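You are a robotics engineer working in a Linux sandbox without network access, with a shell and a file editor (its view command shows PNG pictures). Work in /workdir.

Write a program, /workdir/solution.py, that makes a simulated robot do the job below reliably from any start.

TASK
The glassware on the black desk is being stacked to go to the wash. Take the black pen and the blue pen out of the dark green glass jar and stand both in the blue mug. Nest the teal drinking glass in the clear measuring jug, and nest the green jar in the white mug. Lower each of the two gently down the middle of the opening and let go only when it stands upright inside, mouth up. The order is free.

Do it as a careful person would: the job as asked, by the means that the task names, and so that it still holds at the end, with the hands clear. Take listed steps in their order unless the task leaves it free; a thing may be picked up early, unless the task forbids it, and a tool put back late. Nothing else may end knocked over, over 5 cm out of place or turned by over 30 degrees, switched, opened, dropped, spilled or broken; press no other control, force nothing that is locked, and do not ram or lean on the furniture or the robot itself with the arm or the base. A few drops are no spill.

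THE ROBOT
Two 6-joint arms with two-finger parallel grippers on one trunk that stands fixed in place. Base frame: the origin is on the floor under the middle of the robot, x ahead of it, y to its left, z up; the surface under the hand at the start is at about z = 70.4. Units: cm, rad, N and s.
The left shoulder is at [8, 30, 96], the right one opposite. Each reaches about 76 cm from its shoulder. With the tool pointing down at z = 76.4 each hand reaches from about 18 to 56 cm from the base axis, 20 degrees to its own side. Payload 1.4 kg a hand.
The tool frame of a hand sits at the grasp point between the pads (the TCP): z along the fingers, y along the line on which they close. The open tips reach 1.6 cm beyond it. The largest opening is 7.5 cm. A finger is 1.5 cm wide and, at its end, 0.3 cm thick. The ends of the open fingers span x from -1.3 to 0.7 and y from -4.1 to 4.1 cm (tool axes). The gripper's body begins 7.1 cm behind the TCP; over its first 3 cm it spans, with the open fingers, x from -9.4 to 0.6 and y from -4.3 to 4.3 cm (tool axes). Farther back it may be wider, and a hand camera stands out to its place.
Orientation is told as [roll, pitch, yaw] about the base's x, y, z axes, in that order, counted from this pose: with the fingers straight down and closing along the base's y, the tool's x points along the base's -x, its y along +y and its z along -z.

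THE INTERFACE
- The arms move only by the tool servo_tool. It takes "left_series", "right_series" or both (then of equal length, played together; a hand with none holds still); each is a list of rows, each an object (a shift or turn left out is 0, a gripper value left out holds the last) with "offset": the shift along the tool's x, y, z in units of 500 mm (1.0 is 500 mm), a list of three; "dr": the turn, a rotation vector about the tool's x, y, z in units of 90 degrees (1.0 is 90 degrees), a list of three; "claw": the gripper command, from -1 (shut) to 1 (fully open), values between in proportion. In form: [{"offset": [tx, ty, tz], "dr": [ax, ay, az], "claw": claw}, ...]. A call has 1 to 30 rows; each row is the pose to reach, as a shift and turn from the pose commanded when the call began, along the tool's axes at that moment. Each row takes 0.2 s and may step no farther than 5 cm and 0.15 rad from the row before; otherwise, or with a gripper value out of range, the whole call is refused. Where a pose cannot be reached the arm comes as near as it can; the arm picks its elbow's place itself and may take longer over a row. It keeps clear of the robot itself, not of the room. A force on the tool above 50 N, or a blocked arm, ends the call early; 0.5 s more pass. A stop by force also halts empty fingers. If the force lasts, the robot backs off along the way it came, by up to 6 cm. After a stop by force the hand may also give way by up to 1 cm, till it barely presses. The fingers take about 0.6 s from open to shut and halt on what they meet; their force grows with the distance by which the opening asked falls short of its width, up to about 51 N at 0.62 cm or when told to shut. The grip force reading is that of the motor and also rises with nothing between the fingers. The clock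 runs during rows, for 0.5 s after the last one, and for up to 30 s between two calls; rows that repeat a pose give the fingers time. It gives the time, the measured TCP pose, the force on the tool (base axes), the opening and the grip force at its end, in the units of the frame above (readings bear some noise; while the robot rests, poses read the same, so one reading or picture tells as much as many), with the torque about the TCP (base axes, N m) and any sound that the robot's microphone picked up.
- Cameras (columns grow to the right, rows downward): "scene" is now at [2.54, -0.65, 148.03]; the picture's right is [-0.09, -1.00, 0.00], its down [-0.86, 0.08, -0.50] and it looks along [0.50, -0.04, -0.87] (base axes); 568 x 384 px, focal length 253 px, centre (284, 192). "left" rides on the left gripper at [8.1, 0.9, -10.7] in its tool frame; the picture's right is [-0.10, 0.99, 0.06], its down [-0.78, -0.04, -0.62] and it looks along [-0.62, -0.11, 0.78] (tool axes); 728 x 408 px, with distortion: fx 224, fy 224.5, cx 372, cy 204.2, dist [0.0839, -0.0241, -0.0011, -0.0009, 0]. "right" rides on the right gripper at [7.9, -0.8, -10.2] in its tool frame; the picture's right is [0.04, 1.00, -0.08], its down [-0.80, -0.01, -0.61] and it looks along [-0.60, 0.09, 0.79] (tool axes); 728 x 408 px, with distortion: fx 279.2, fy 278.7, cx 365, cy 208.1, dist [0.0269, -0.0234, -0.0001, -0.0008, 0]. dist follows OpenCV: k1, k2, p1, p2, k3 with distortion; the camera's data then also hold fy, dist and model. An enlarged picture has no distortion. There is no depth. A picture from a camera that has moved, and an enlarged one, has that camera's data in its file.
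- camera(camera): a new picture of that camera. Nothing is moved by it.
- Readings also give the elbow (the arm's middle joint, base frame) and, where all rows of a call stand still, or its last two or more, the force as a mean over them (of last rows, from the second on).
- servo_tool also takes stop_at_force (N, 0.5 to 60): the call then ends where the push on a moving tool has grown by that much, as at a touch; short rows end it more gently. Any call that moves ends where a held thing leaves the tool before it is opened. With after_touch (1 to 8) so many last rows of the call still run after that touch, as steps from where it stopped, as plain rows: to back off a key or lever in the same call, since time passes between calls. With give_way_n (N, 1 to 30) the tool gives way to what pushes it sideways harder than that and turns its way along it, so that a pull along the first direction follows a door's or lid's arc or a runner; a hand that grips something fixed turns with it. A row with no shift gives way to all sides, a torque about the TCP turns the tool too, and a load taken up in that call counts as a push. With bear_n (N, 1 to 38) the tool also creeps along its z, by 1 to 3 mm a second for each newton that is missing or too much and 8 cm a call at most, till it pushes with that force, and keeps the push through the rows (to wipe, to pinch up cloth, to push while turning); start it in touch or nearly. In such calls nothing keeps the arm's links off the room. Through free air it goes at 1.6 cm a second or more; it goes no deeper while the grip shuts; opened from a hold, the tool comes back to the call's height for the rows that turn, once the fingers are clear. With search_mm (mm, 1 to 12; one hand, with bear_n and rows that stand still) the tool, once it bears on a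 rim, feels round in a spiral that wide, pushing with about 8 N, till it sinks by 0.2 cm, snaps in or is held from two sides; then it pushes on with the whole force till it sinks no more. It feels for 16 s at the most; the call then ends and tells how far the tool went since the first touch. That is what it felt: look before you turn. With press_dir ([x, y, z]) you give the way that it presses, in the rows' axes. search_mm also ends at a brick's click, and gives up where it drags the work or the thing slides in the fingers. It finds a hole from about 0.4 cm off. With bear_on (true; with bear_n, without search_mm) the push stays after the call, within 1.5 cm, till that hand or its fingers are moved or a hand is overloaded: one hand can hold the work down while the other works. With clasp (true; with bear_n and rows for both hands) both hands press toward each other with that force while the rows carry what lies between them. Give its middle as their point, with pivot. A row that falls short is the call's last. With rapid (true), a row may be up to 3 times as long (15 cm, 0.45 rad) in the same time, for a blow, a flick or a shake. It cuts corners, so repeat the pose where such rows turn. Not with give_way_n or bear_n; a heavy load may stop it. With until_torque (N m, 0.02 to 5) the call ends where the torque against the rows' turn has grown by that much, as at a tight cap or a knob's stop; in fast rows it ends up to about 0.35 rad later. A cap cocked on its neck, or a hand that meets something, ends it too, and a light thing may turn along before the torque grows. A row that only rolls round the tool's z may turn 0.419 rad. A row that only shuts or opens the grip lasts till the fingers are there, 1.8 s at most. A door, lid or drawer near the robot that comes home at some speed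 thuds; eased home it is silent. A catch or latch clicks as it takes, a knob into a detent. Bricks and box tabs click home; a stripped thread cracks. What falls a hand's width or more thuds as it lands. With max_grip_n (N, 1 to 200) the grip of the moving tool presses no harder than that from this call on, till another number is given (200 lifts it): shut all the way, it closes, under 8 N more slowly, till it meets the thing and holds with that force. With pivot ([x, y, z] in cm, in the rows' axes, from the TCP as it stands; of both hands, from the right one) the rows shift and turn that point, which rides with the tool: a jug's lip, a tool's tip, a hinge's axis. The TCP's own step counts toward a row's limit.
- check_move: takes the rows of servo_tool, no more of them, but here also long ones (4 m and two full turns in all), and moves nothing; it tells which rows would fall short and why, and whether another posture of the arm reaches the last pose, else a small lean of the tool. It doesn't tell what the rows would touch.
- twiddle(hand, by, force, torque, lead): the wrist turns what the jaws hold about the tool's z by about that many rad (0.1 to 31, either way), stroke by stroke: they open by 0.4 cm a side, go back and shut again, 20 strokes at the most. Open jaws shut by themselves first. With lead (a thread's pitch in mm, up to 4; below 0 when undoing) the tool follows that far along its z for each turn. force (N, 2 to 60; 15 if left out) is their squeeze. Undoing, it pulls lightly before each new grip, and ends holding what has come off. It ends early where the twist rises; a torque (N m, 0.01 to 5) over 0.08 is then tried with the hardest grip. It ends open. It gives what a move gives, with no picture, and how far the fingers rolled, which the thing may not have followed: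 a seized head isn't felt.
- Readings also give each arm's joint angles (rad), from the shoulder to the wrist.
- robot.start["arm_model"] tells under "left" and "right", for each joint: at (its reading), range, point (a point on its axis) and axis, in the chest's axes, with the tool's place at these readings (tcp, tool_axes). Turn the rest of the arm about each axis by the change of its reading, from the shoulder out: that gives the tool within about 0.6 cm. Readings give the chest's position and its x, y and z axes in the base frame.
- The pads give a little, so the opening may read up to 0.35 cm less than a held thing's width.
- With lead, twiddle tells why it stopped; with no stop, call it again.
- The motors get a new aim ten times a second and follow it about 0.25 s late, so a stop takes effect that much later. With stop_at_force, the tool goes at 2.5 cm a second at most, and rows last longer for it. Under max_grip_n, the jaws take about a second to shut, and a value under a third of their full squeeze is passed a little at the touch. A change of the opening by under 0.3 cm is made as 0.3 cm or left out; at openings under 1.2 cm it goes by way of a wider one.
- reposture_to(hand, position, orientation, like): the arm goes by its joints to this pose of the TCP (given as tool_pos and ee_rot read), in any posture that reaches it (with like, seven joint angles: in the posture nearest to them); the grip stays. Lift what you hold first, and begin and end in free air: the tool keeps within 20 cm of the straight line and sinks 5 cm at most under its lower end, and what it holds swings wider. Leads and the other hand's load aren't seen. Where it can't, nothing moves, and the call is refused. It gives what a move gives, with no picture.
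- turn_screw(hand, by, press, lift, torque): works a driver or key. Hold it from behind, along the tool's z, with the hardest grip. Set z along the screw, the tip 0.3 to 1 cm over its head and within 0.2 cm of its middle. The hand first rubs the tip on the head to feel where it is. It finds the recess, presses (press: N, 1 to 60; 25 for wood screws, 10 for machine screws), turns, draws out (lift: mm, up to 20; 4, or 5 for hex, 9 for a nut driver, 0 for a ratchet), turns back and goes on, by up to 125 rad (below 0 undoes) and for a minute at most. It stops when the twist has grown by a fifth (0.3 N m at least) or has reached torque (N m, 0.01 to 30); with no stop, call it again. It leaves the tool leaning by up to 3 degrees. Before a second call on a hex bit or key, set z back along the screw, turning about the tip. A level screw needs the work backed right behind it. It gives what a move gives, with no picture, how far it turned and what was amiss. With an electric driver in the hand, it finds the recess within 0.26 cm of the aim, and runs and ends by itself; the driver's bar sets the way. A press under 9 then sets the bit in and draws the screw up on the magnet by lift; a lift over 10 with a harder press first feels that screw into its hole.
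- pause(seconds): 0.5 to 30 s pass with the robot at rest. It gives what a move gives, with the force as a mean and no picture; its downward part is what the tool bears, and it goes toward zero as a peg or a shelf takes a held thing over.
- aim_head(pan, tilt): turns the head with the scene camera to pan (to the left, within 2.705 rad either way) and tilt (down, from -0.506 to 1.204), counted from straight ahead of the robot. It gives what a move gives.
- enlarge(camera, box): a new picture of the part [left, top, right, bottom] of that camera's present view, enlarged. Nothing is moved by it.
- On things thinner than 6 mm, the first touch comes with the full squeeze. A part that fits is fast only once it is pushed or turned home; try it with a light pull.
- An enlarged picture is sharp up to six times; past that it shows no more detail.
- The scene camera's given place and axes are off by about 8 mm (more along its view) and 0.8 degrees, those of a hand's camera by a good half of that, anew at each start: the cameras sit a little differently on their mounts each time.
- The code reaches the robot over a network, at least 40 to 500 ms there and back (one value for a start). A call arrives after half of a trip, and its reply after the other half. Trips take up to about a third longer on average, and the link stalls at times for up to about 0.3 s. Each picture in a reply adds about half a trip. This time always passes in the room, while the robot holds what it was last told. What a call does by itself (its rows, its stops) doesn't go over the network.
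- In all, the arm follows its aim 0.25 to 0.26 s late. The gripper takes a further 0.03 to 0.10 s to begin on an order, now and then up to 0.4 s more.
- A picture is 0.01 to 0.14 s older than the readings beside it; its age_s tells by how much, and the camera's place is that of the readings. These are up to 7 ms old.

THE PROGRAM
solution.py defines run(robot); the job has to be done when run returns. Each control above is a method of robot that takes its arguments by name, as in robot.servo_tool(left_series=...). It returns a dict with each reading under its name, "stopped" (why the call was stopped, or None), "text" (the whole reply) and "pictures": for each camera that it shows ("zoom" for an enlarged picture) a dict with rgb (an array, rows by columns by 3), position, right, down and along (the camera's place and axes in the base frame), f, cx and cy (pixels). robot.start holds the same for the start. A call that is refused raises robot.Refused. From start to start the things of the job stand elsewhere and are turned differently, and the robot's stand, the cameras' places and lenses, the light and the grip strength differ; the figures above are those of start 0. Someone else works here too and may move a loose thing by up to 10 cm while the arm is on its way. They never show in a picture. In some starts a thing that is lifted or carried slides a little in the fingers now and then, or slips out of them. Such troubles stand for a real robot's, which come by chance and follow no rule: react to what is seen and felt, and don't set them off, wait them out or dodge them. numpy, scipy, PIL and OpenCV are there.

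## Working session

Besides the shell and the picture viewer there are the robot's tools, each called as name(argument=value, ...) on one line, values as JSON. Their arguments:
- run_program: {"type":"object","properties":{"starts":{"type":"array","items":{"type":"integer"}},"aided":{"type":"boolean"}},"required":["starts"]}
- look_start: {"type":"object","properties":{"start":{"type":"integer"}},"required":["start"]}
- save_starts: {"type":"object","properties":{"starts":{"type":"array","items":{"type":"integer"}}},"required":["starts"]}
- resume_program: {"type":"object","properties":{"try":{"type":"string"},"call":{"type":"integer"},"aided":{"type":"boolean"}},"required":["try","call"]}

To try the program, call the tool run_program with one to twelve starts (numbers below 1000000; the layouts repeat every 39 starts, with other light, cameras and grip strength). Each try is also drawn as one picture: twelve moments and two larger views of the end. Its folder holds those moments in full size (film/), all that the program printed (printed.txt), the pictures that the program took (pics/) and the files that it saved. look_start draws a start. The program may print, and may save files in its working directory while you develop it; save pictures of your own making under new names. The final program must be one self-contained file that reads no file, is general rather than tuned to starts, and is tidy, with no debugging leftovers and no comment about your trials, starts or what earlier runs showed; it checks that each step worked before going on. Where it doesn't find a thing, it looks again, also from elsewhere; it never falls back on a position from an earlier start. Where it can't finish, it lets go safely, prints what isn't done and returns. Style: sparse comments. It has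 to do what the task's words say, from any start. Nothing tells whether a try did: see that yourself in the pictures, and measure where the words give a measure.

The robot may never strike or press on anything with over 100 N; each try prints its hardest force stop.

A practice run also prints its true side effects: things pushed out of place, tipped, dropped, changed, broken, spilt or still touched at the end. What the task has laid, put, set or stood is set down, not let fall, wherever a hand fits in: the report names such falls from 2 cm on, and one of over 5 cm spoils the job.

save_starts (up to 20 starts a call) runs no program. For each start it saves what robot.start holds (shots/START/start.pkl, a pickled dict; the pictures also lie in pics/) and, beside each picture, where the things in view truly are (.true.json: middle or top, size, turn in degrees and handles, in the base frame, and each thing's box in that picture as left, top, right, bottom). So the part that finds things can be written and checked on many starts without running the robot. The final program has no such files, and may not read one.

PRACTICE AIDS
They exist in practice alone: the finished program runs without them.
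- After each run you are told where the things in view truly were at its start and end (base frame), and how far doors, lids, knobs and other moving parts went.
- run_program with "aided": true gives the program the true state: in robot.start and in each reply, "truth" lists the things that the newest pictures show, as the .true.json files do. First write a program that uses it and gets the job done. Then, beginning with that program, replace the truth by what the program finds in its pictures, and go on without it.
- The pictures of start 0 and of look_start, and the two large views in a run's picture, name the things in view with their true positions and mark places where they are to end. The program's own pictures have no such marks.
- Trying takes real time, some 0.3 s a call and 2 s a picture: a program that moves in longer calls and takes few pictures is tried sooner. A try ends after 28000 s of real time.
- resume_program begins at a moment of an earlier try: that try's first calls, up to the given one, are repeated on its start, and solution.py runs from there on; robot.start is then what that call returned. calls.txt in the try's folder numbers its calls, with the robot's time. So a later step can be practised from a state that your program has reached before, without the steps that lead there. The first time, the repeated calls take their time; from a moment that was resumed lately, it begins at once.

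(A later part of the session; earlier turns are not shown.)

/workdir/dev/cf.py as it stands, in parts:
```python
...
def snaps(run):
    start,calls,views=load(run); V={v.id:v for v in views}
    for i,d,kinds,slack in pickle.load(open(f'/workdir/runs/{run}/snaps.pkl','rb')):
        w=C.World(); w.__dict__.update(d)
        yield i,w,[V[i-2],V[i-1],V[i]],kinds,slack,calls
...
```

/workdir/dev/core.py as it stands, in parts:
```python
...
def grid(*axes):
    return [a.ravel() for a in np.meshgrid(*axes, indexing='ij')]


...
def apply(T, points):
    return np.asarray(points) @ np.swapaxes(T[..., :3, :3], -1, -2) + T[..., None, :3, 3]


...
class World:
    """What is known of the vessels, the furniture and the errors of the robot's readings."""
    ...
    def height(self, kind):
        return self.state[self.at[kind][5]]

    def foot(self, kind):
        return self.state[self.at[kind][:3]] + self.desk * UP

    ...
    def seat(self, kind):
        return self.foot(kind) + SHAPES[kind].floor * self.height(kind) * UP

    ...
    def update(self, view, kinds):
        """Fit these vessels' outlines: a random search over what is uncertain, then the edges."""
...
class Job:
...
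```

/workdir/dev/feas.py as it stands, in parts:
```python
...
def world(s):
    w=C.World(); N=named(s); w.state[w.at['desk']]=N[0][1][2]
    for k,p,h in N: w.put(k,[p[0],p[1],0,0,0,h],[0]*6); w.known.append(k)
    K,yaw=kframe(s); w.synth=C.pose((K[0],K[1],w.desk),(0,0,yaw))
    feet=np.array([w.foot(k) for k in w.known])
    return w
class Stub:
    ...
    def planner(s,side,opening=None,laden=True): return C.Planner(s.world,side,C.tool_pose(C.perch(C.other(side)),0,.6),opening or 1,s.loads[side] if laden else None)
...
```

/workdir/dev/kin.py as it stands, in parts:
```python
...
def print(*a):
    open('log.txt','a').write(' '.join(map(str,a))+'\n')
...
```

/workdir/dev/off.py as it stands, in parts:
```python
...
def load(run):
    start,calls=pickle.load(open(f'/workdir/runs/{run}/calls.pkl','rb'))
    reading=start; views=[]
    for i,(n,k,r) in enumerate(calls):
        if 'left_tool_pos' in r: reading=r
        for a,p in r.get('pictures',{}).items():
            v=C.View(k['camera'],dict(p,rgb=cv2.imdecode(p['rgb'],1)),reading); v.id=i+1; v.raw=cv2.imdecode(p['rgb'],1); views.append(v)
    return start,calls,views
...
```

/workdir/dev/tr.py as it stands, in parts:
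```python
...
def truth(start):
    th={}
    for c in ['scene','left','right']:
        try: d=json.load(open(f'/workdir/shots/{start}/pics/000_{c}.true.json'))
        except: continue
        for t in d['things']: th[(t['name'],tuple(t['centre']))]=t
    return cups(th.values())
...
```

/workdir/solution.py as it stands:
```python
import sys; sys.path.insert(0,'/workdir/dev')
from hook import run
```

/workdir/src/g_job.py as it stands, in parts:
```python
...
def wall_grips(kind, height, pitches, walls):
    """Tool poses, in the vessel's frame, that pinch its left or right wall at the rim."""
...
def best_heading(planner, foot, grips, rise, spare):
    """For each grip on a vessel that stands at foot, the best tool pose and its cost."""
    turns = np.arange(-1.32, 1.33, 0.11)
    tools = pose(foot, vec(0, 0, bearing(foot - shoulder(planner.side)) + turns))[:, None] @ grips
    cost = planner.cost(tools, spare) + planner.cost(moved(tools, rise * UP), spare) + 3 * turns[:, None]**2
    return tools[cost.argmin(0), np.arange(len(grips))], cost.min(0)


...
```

```bash
cd /workdir/dev; cat > /tmp/d.py <<'EOF'
from feas import *
import pickle,tr
R=[]
for s in range(39):
    T=tr.truth(s); h={k:x for k,p,x,y in T}
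    if len(h)==4: R.append([h['jar']/h['mug'],h['glass']/h['mug'],h['jug']/h['glass'],h['mug'],h['mug']/T[0][1][2]])
R=np.array(R); print(R.min(0),R.max(0),R.mean(0),R.std(0))
def snapjob(run,n=-1):
    j=C.Job.__new__(C.Job); j.world=C.World(); j.world.__dict__.update(pickle.load(open(f'/workdir/runs/{run}/snaps.pkl','rb'))[n][1]); j.rig=Stub(j.world); return j
j=snapjob('016_start30'); w=j.world
print(C.apply(C.inv(w.synth),[w.foot(k) for k in w.known]),w.known,w.height('jug'))
pitches,walls=C.grid(np.arange(0.8,1.41,0.1),(1,-1)); g=C.wall_grips('glass',w.height('glass'),pitches,walls)
for side in C.SIDES:
    p=j.rig.planner(side,4)
    print(side,C.best_heading(p,w.foot('glass'),g,4,['glass'])[1].round(0),C.best_heading(p,w.seat('jug'),g,w.height('jug')+2,['glass','jug'])[1].round(0),C.best_heading(p,w.seat('jug'),g,0,['glass','jug'])[1].round(0),sep='\n')
EOF
PYTHONPATH=. python3 /tmp/d.py
```

```text
Traceback (most recent call last):
  File "/tmp/d.py", line 1, in <module>
    from feas import *
  File "/workdir/dev/feas.py", line 2, in <module>
    import core as C
  File "/workdir/dev/core.py", line 8, in <module>
    import cv2
ModuleNotFoundError: No module named 'cv2'
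```

```bash
cd /workdir && wc -l src/*.py && cat build.sh && cat src/a_geometry.py src/b_pictures.py
```

```text
  226 src/a_geometry.py
  177 src/b_pictures.py
  445 src/c_world.py
   97 src/d_plan.py
  299 src/e_rig.py
  329 src/g_job.py
 1573 total
#!/bin/sh
cd /workdir; cat src/*.py > dev/core.py; python3 -c "import ast;ast.parse(open('dev/core.py').read())"
if [ "$1" = final ]; then grep -v '^ *log(' dev/core.py > solution.py; else printf "import sys; sys.path.insert(0,'/workdir/dev')\nfrom hook import run\n" > solution.py; fi
"""Stack the glassware: pens into the blue mug, jar into the white mug, glass into the jug.

The outlines of the five vessels are fitted in every picture. One Kalman filter turns these fits
into the vessels' places and the errors of cameras and arms. Units: cm, rad, N. Poses are 4 x 4.
"""
from collections import namedtuple

import cv2
import numpy as np
from numpy.linalg import inv, norm
from scipy.spatial.transform import Rotation

SIDES = {'left': 1, 'right': -1}
UP = np.array([0.0, 0.0, 1.0])
TOOL_DOWN = np.diag([-1.0, 1.0, -1.0, 1.0])
FULL_OPENING, EMPTY = 7.5, 0.08
UPPER_ARM, FOREARM, WRIST_LINK = 26.4, 25.23, 7.4
JOINT_GAINS = {'left': np.radians([-0.32, 0.29, -0.05, -0.19, -0.36, -0.23]),  # true less read, per rad
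               'right': np.radians([-0.3, 0.2, -0.05, -0.23, -0.2, -0.37])}
JOINT_PLAY = np.array([0.4, 2.6, 1.4, 1.2, 0.7, 0.7]) / 1e4  # from friction, per cm of reach
JOINT_SAG = np.array([0, 2.2, 2.2, 5, 5, 5]) / 1e4  # under a vessel, per cm of lever

# Proportions, as fractions of the vessel's own height; then the range of that height.
Shape = namedtuple('Shape', 'mouth lip foot heel wall floor handle low high')
SHAPES = {
    'glass': Shape(0.279, 0.008, 0.239, 0.022, 0.025, 0.075, 0.0, 10.5, 16.0),
    'blue': Shape(0.419, 0.014, 0.395, 0.044, 0.046, 0.105, 0.82, 7.8, 11.8),
    'jar': Shape(0.271, 0.015, 0.264, 0.019, 0.020, 0.075, 0.0, 9.8, 14.8),
    'white': Shape(0.421, 0.013, 0.402, 0.046, 0.046, 0.105, 0.82, 7.8, 11.8),
    'jug': Shape(0.407, 0.004, 0.321, 0.030, 0.020, 0.030, 0.70, 11.8, 17.8),
}
NAMES = {'glass': 'teal glass', 'blue': 'blue mug', 'jar': 'green jar', 'white': 'white mug',
         'jug': 'measuring jug'}
PENS = ('blue pen', 'black pen')
PEN_LENGTH, PEN_RADIUS = 1.25, 0.04  # in jar heights
SYNTH_DESK = 77.6  # the synthesizer's measures hold for this desk height and scale with it


class Setback(Exception):
    """A step did not work as planned."""


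class Stopped(Setback):
    """A move ended early."""


# ---------------------------------------------------------------------------------- geometry

def vec(*parts):
    return np.stack(np.broadcast_arrays(*parts), -1).astype(float)


def unit(v):
    return v / (norm(v, axis=-1, keepdims=True) + 1e-12)


def grid(*axes):
    return [a.ravel() for a in np.meshgrid(*axes, indexing='ij')]


def pose(shift=(0, 0, 0), turn=(0, 0, 0)):
    shift, turn = np.broadcast_arrays(np.asarray(shift, float), np.asarray(turn, float))
    out = np.tile(np.eye(4), shift.shape[:-1] + (1, 1))
    out[..., :3, 3] = shift
    out[..., :3, :3] = Rotation.from_rotvec(turn.reshape(-1, 3).copy()).as_matrix().reshape(
        turn.shape + (3,))
    return out


def turn_of(T):
    return Rotation.from_matrix(T[..., :3, :3].reshape(-1, 3, 3)).as_rotvec().reshape(
        T.shape[:-2] + (3,))


def moved(T, shift=(0, 0, 0), turn=(0, 0, 0)):
    """T shifted, and turned about its own origin, in base axes."""
    out = pose(shift, turn) @ T
    out[..., :3, 3] = T[..., :3, 3] + shift
    return out


def difference(start, end):
    return end[..., :3, 3] - start[..., :3, 3], turn_of(end @ inv(start))


def between(start, end, parts):
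    shift, turn = difference(start, end)
    parts = np.asarray(parts)[:, None]
    return moved(start[..., None, :, :], shift[..., None, :] * parts, turn[..., None, :] * parts)


def apply(T, points):
    return np.asarray(points) @ np.swapaxes(T[..., :3, :3], -1, -2) + T[..., None, :3, 3]


def leaning(axis):
    """The smallest turn that takes the vertical to this axis."""
    return unit(np.cross(UP, axis)) * np.arccos(np.clip(axis[..., 2:], -1, 1))


def tool_pose(place, heading, pitch):
    return pose(place, vec(0, 0, heading)) @ pose(turn=vec(0, -np.asarray(pitch), 0)) @ TOOL_DOWN


def bearing(v):
    return np.arctan2(v[..., 1], v[..., 0])


def level(angle):
    return vec(np.cos(angle), np.sin(angle), 0)


def along(ends, count):
    """Evenly spaced points on segments."""
    parts = (np.arange(count)[:, None] + 0.5) / count
    return ends[..., :1, :] * (1 - parts) + ends[..., 1:, :] * parts


def segment_gap(points, ends):
    way = ends[1] - ends[0]
    part = np.clip((points - ends[0]) @ way / (way @ way), 0, 1)
    return norm(points - ends[0] - part[..., None] * way, axis=-1)


# -------------------------------------------------------------------------------------- arms

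Posture = namedtuple('Posture', 'points axes angles room')


def other(side):
    return 'left' if side == 'right' else 'right'


def shoulder(side):
    return np.array([6.0, 30.0 * SIDES[side], 96.0])


def posture(side, T):
    """Joint points, axes and angles, and the room left before a joint or the reach runs out."""
    wrist = apply(T, [[-4.4, 0, -16.63]])[..., 0, :]
    swing = bearing(wrist - shoulder(side))
    out, across = level(swing), level(swing + np.pi / 2)

    def ray(angle):
        return out * np.sin(angle)[..., None] + UP * np.cos(angle)[..., None]

    x, y, z = (T[..., :3, i] for i in range(3))
    dip = np.arctan2((z * out).sum(-1), z[..., 2]) % (2 * np.pi)
    root, knuckle = shoulder(side) + 2 * out, wrist - WRIST_LINK * ray(dip)
    span = norm(knuckle - root, axis=-1)
    bend = np.arccos(np.clip((span**2 - UPPER_ARM**2 - FOREARM**2) / (2 * UPPER_ARM * FOREARM),
                             -1, 1))
    lift = (np.arctan2(((knuckle - root) * out).sum(-1), (knuckle - root)[..., 2])
            - np.arctan2(FOREARM * np.sin(bend), UPPER_ARM + FOREARM * np.cos(bend)))
    top = ray(dip - np.pi / 2)
    yaw = np.arcsin(np.clip((z * across).sum(-1), -1, 1))
    roll = np.arctan2((y * top).sum(-1), -(x * top).sum(-1))
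    room = np.min([(51.35 - span) / 6, 2.75 - bend, lift + 1.3, 1.8 - abs(swing),
                   1.52 - abs(dip - lift - bend - 0.24), 1.35 - abs(yaw), 2.0 - abs(roll),
                   (((wrist - root) * out).sum(-1) - 3) / 20], axis=0)
    points = np.stack([root - 2 * out, root, root + UPPER_ARM * ray(lift), knuckle,
                       wrist + 4 * top, wrist], -2)
    axes = np.stack([UP + 0 * out, across, across, across, top, z], -2)
    return Posture(points, axes, vec(swing, lift, bend - 1.5, dip - lift - bend, yaw, roll), room)


def jacobian(side, T):
    """Shift and turn of the tool, in a row for each joint."""
    points, axes = posture(side, T)[:2]
    return np.concatenate([np.cross(axes, T[..., None, :3, 3] - points), axes], -1)


def turned(side, T, steps):
    return moved(T, *np.split(steps @ jacobian(side, T), 2))


def joint_steps(side, start, end):
    middle = between(start, end, [0.5])[0]
    return np.concatenate(difference(start, end)) @ np.linalg.pinv(jacobian(side, middle))


def finger_balls(opening):
    rows = [(0.3, 1.3, 0.3), (-0.6, 1.3, 0.3), (0.2, 0, 0.35), (-1.7, 0, 0.35), (0.1, -1.4, 0.45),
            (-1.4, -1.4, 0.45), (-3, -1.4, 0.45), (-0.2, -3, 0.8), (-2.2, -3, 0.8), (-4.3, -3, 0.8)]
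    return np.array([(x, s * (opening / 2 + r), z, r) for x, z, r in rows for s in (1, -1)])


def body_balls(side, T, opening):
    """Centres and radii of balls that cover the hand behind its fingers, and the arm."""
    wide = max(opening / 2 + 0.5, 2.1)
    hand = np.array([(x, y, -6.6, 2.3) for x in (-1.4, -4.4, -7.5) for y in (-wide, wide)]
                    + [(-4.4, 0, -10.5, 3.1), (-4.4, 0, -13.5, 3.1), (-8.5, 0, -9.3, 2.0),
                       (1, 0, -12.2, 1.4), (4, 0, -12.2, 1.6), (8.2, 0.9 * SIDES[side], -12.2, 2.3)])
    joints = posture(side, T).points
    links = [joints[..., [i], :] + (joints[..., [i + 1], :] - joints[..., [i], :]) * t
             for i in (1, 2) for t in (0, 0.2, 0.4, 0.6, 0.8)][2:]
    centres = np.concatenate([apply(T, hand[:, :3])] + links + [joints[..., 3:, :]], -2)
    return centres, np.r_[hand[:, 3], 4, 4, 5, 5.5, 5, 4, 3.5, 3.5, 4, 4, 3.5]


def finger_hulls(opening):
    corners = np.array([(0.5, 0, 1.6), (-0.9, 0, 1.6), (0.5, 0.3, 1.6), (0.5, 2.3, -4.6),
                        (0.5, 2.5, -7), (0.5, 0, -7), (-9, 0, -6.2), (-9, 2.5, -6.2)])
    rail = [(x, y, z) for x in (0.6, -9.4) for y in (-4.5, 4.5) for z in (-6.1, -13)]
    return [(corners + (0, opening / 2, 0)) * (1, s, 1) for s in (1, -1)] + [np.array(rail)]


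def finger_edges(side):
    """Points and directions along the edges of the open fingers that their camera sees."""
    chain = [(-4.43, 0.19, -2.5), (-0.79, 0.05, 1.6), (0.46, 0.05, 1.6), (0.46, 0.3, 1.6),
             (0.46, 0.79, -1.3), (0.46, 2.21, -4.6), (0.46, 2.47, -6)]
    lines = [(a, b, n, s) for s in (1, -1) for a, b, n in zip(chain, chain[1:], (10, 3, 1, 6, 8, 4))]
    lines.append(((0.46, 0, -6.25), (0.46, 2.47, -6.25), 8, -SIDES[side]))
    points, ways = [], []
    for a, b, n, s in lines:
        a, b = (np.array([a, b]) + (0, FULL_OPENING / 2, 0)) * (1, s, 1)
        points += [a + (b - a) * (i + 0.5) / n for i in range(n)]
        ways += [unit(b - a)] * n
    return np.array(points), np.array(ways)


def read_pose(reading, side):
    turn = Rotation.from_euler('xyz', reading[side + '_ee_rot']).as_rotvec()
    return pose(reading[side + '_tool_pos'], turn) @ TOOL_DOWN


# ---------------------------------------------------------------------------------- pictures

def likeness(kind, image):
    """About 1 on the vessel's colour and 0 elsewhere; for the pale ones, a brightness."""
    r, g, b = image[..., 0], image[..., 1], image[..., 2]
    if kind == 'glass':
        value = np.minimum(np.minimum(g, b) - r, 3.5 * (g - 0.6 * b)) / (g + 15) / 0.2 - 0.3
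    elif kind == 'blue':
        value = np.minimum(b - g, 0.7 * (b - r)) / (b + 15) / 0.2 - 0.6
    elif kind == 'jar':
        value = np.minimum(g - b, 2.2 * g - 2 * r) / (g + 10) / 0.26 - 0.15
    else:
        return np.log(image.min(-1) + 12) / (0.8 if kind == 'white' else 0.3)
    return np.clip(value, 0, 1)


def saturated(step):
    step = (step - 0.03).clip(0)
    return step / (step + 0.12)


def sample(image, pixels, outside=None):
    flat = np.clip(pixels, -9, 4000).astype(np.float32).reshape(-1, pixels.shape[-2], 2)
    border = {'borderMode': cv2.BORDER_REPLICATE} if outside is None else {'borderValue': outside}
    parts = [cv2.remap(image, flat[i:i + 30000], None, cv2.INTER_LINEAR, **border)
             for i in range(0, len(flat), 30000)]
    return np.concatenate(parts).reshape(pixels.shape[:-1] + image.shape[2:])


def outline(kind, eye, n=8):
    """Outline of a vessel of height 1 as seen from eye: points, normals, validity, part.

    The parts are 0 rim, 1 foot, 2 sides, 3 a mug's near lip.
    """
    shape = SHAPES[kind]
    eye = eye[..., None, :]
    slope, above = shape.mouth - shape.foot, eye[..., 2] > 1
    flank = np.arccos(np.clip((shape.foot + slope * eye[..., 2]) / norm(eye[..., :2], axis=-1),
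                              -1, 1))
    rise, arc = (np.arange(n) + 0.5) / n, (np.arange(2 * n) + 0.5) / n - 1
    angle = bearing(eye) + np.concatenate(
        [np.where(above, np.pi + (np.pi - flank) * arc, flank * arc), flank * arc,
         flank + 0 * rise, 0 * rise - flank, 2.2 * rise - 1.1 + 0 * flank], -1)
    part = np.repeat([0, 1, 2, 3], [2 * n, 2 * n, 2 * n, n])
    high = np.r_[np.ones(2 * n), np.zeros(2 * n), rise, rise, np.ones(n)]
    rounding = shape.heel + high * (shape.lip - shape.heel)
    radius = shape.foot + high * slope - rounding
    if kind == 'blue':
        rounding[part == 3] *= -0.5
    cos, sin = np.cos(angle), np.sin(angle)
    points = core = vec(radius * cos, radius * sin, shape.heel + high * (1 - shape.lip - shape.heel))
    sign = np.where((part == 1) | above, 1, -1)[..., None]
    for _ in range(2):
        normals = unit(np.where(part[:, None] == 2, vec(cos, sin, -slope),
                                sign * np.cross(vec(-sin, cos, 0), eye - points)))
        points = core + rounding[:, None] * normals
    lip_shows = (eye[..., 2] > 1.3) & (kind in ('blue', 'white'))
    return points, normals, (part == 0) | np.where(part == 3, lip_shows, flank > 0.5), part


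def behind(kind, frame, eye, points):
    """Which points the vessel in this frame hides from eye."""
    back = inv(frame)
    start = apply(back, points)
    way = apply(back, [eye]) - start + 1e-9
    ends = np.sort([-start[..., 2] / way[..., 2], (1.02 - start[..., 2]) / way[..., 2]], 0).clip(0, 1)
    nearest = -(start * way)[..., :2].sum(-1) / (way[..., :2]**2).sum(-1)
    hit = start + np.clip(nearest, *ends)[..., None] * way
    out, shape = start + ends[1][..., None] * way, SHAPES[kind]
    inside = np.maximum(norm(start[..., :2], axis=-1), norm(out[..., :2], axis=-1)) < shape.mouth - 0.06
    return (ends[0] < ends[1]) & (norm(hit[..., :2], axis=-1) < shape.mouth + 0.02) & ~inside


class View:
    """A white-balanced pinhole picture, with the readings that go with it."""

    def __init__(self, camera, picture, reading):
        self.camera, self.reading = camera, reading
        axes = np.stack([picture['right'], picture['down'], picture['along']], 1)
        self.told = self.pose = pose(picture['position'], Rotation.from_matrix(axes).as_rotvec())
        self.focal, self.centre = picture['f'], np.array([picture['cx'], picture['cy']]) - 0.5
        self.tools = {side: read_pose(reading, side) for side in SIDES}
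        image = np.asarray(picture['rgb'], np.float32)
        small = cv2.resize(image, None, fx=0.25, fy=0.25, interpolation=cv2.INTER_AREA).reshape(-1, 3)
        shade, cast = small.mean(1), np.ones(3, np.float32)
        for tint in (0.5, 0.25):
            grey = (shade > 15) & (shade < 150) & (np.ptp(small / cast, axis=1) < tint * shade)
            if grey.any():
                cast = np.median(small[grey] / shade[grey, None], 0)
        self.image = cv2.GaussianBlur(image / cast, (0, 0), 0.7)
        self.covered = np.zeros(image.shape[:2], np.float32)
        self.maps, self.frames, self.matches = {}, {}, {}

    @property
    def eye(self):
        return self.pose[:3, 3]

    def project(self, points, camera_pose=None):
        T = self.pose if camera_pose is None else camera_pose
        local = (points - T[..., None, :3, 3]) @ T[..., :3, :3]
        return self.centre + self.focal * local[..., :2] / np.maximum(local[..., 2:], 1e-3)

    def shows(self, pixels):
        return sample(self.covered, pixels, 1) < 0.5

    def colour(self, kind, pixels):
        if kind not in self.maps:
            self.maps[kind] = likeness(kind, self.image)
        return sample(self.maps[kind], pixels)

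    def contrast(self, kind, part, pixels, outward):
        """How much more like the vessel the picture is inside an edge than outside."""
        def step(name):
            return self.colour(name, pixels - outward) - self.colour(name, pixels + outward)

        value = step(kind)
        if kind == 'blue':
            value = np.select([part == 0, part == 3], [np.maximum(value, step('white')), -value], value)
        return np.clip(value, -0.3, 1)

    def edges(self, trace, reach):
        """Distance along each normal to the vessel's edge, its noise, and how clear that edge is."""
        kind, _, part, pixels, normals, scale = trace
        noise, tangents = np.hypot(0.8, 0.07 * scale), normals[:, ::-1] * (1, -1)
        # Before a bright background, reflections hide the jar's outermost green.
        shades = sample(self.image, pixels + np.multiply.outer((-0.9, -0.15, 0.1), scale * normals))[..., 1]
        glare = (kind == 'jar') * scale * np.clip(1.5 * shades[1:].max(0) / np.median(shades[0] + 1) - 2, 0, 1)
        steps = np.arange(-round(reach * noise + 0.45 * glare.max()) - 1, reach * noise + 1.5, 0.5)[:, None]
        noises, line = np.hypot(noise, 0.25 * glare * (steps < 0)), pixels + steps[..., None] * normals
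        slope = norm(sum(s * np.sqrt(sample(self.image, line + 0.75 * s * normals + k * tangents) + 30)
                         for k in (-1.5, 0, 1.5) for s in (1, -1)), axis=-1)
        clear = self.contrast(kind, part, line, np.maximum(2.5, 0.22 * scale + 0.1 * glare)[:, None] * normals)
        peak = (slope[1:-1] >= slope[:-2]) & (slope[1:-1] > slope[2:])
        merit = peak * (np.sqrt(slope) * clear.clip(0) / (1 + (steps / noises / reach)**2))[1:-1]
        i, j = merit.argmax(0) + 1, np.arange(len(pixels))
        a, b, c = slope[i - 1, j], slope[i, j], slope[i + 1, j]
        distance = steps[i, 0] + 0.25 * np.clip((c - a) / (abs(2 * b - a - c) + 1e-6), -1, 1)
        return distance, noises[i, j], clear[i, j] * (clear[i, j] > 0.2) * (merit.max(0) > 0)

    def pen_evidence(self, name, ends, radius, mates=()):
        """For pens from foot to cap: the sum of what speaks for them, and how much of them shows."""
        axes = ends[:, 1:] - ends[:, :1]
        points = ends[:, :1] + np.r_[np.linspace(0.06, 0.78, 14), np.linspace(0.82, 1.07, 7)][:, None] * axes
        sight = unit(ends[:, 1:] - self.eye)
        aside = unit(np.cross(axes, sight))
        tips = ends[:, :1] + 1.09 * axes + np.cross(sight, aside) * (
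            radius * abs((sight * unit(axes)).sum(-1, keepdims=True)) + np.c_[[-0.15, -0.45, 0.15, 0.45]])
        pixels, tips = self.project(points), self.project(tips)
        aside = self.project(points + radius * aside) - pixels
        shown = self.shows(pixels)
        for kind, frame in self.frames.items():
            if behind(kind, frame, self.eye, points[::len(points) // 60 + 1]).any():
                shown &= ~behind(kind, frame, self.eye, points)
        for foot, top in mates:
            shown &= ((segment_gap(pixels, self.project(np.array([foot, 1.09 * top - 0.09 * foot])))
                       > 1.3 * norm(aside, axis=-1)) | (norm(ends[:, 1:] - self.eye, axis=-1) < norm(top - self.eye)))
        colours = np.array([sample(self.image, pixels + k * aside) for k in (-1.6, -0.5, 0.5, 1.6)])
        steps = norm(np.diff(np.log(colours + 20), axis=0), axis=-1)
        sides = saturated(steps[::2] - 0.5 * steps[1])
        body = colours[1:3].mean(0)
        blue = likeness('blue', body)
        like = (1 - blue) * (1 - likeness('jar', body)) * np.clip(3 - body.mean(-1) / 50, 0, 1)
        if name == 'blue pen':
            like[:, 14:] = blue[:, 14:]
        value = like * (0.9 * sides.min(0) + 0.1 * sides.max(0)) - 0.7 * (1 - like)
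        end = saturated(norm(np.subtract(*np.split(np.log(sample(self.image, tips) + 20), 2, 1)), axis=-1))
        end_shown = 4 * shown[:, -1] * self.shows(tips).all(1)
        return ((value * shown).sum(1) + end_shown * (1.5 * end.mean(1) - 0.5) * value[:, -3:].mean(1).clip(0.2),
                shown.sum(1) + end_shown)

    def edge_field(self):
        """Edge direction (doubled angle) times a saturating strength."""
        down, right = np.gradient(np.log(self.image.mean(2) + 10))
        return np.dstack([right**2 - down**2, 2 * right * down]) / (
            right**2 + down**2 + 0.04**2)[..., None]
```

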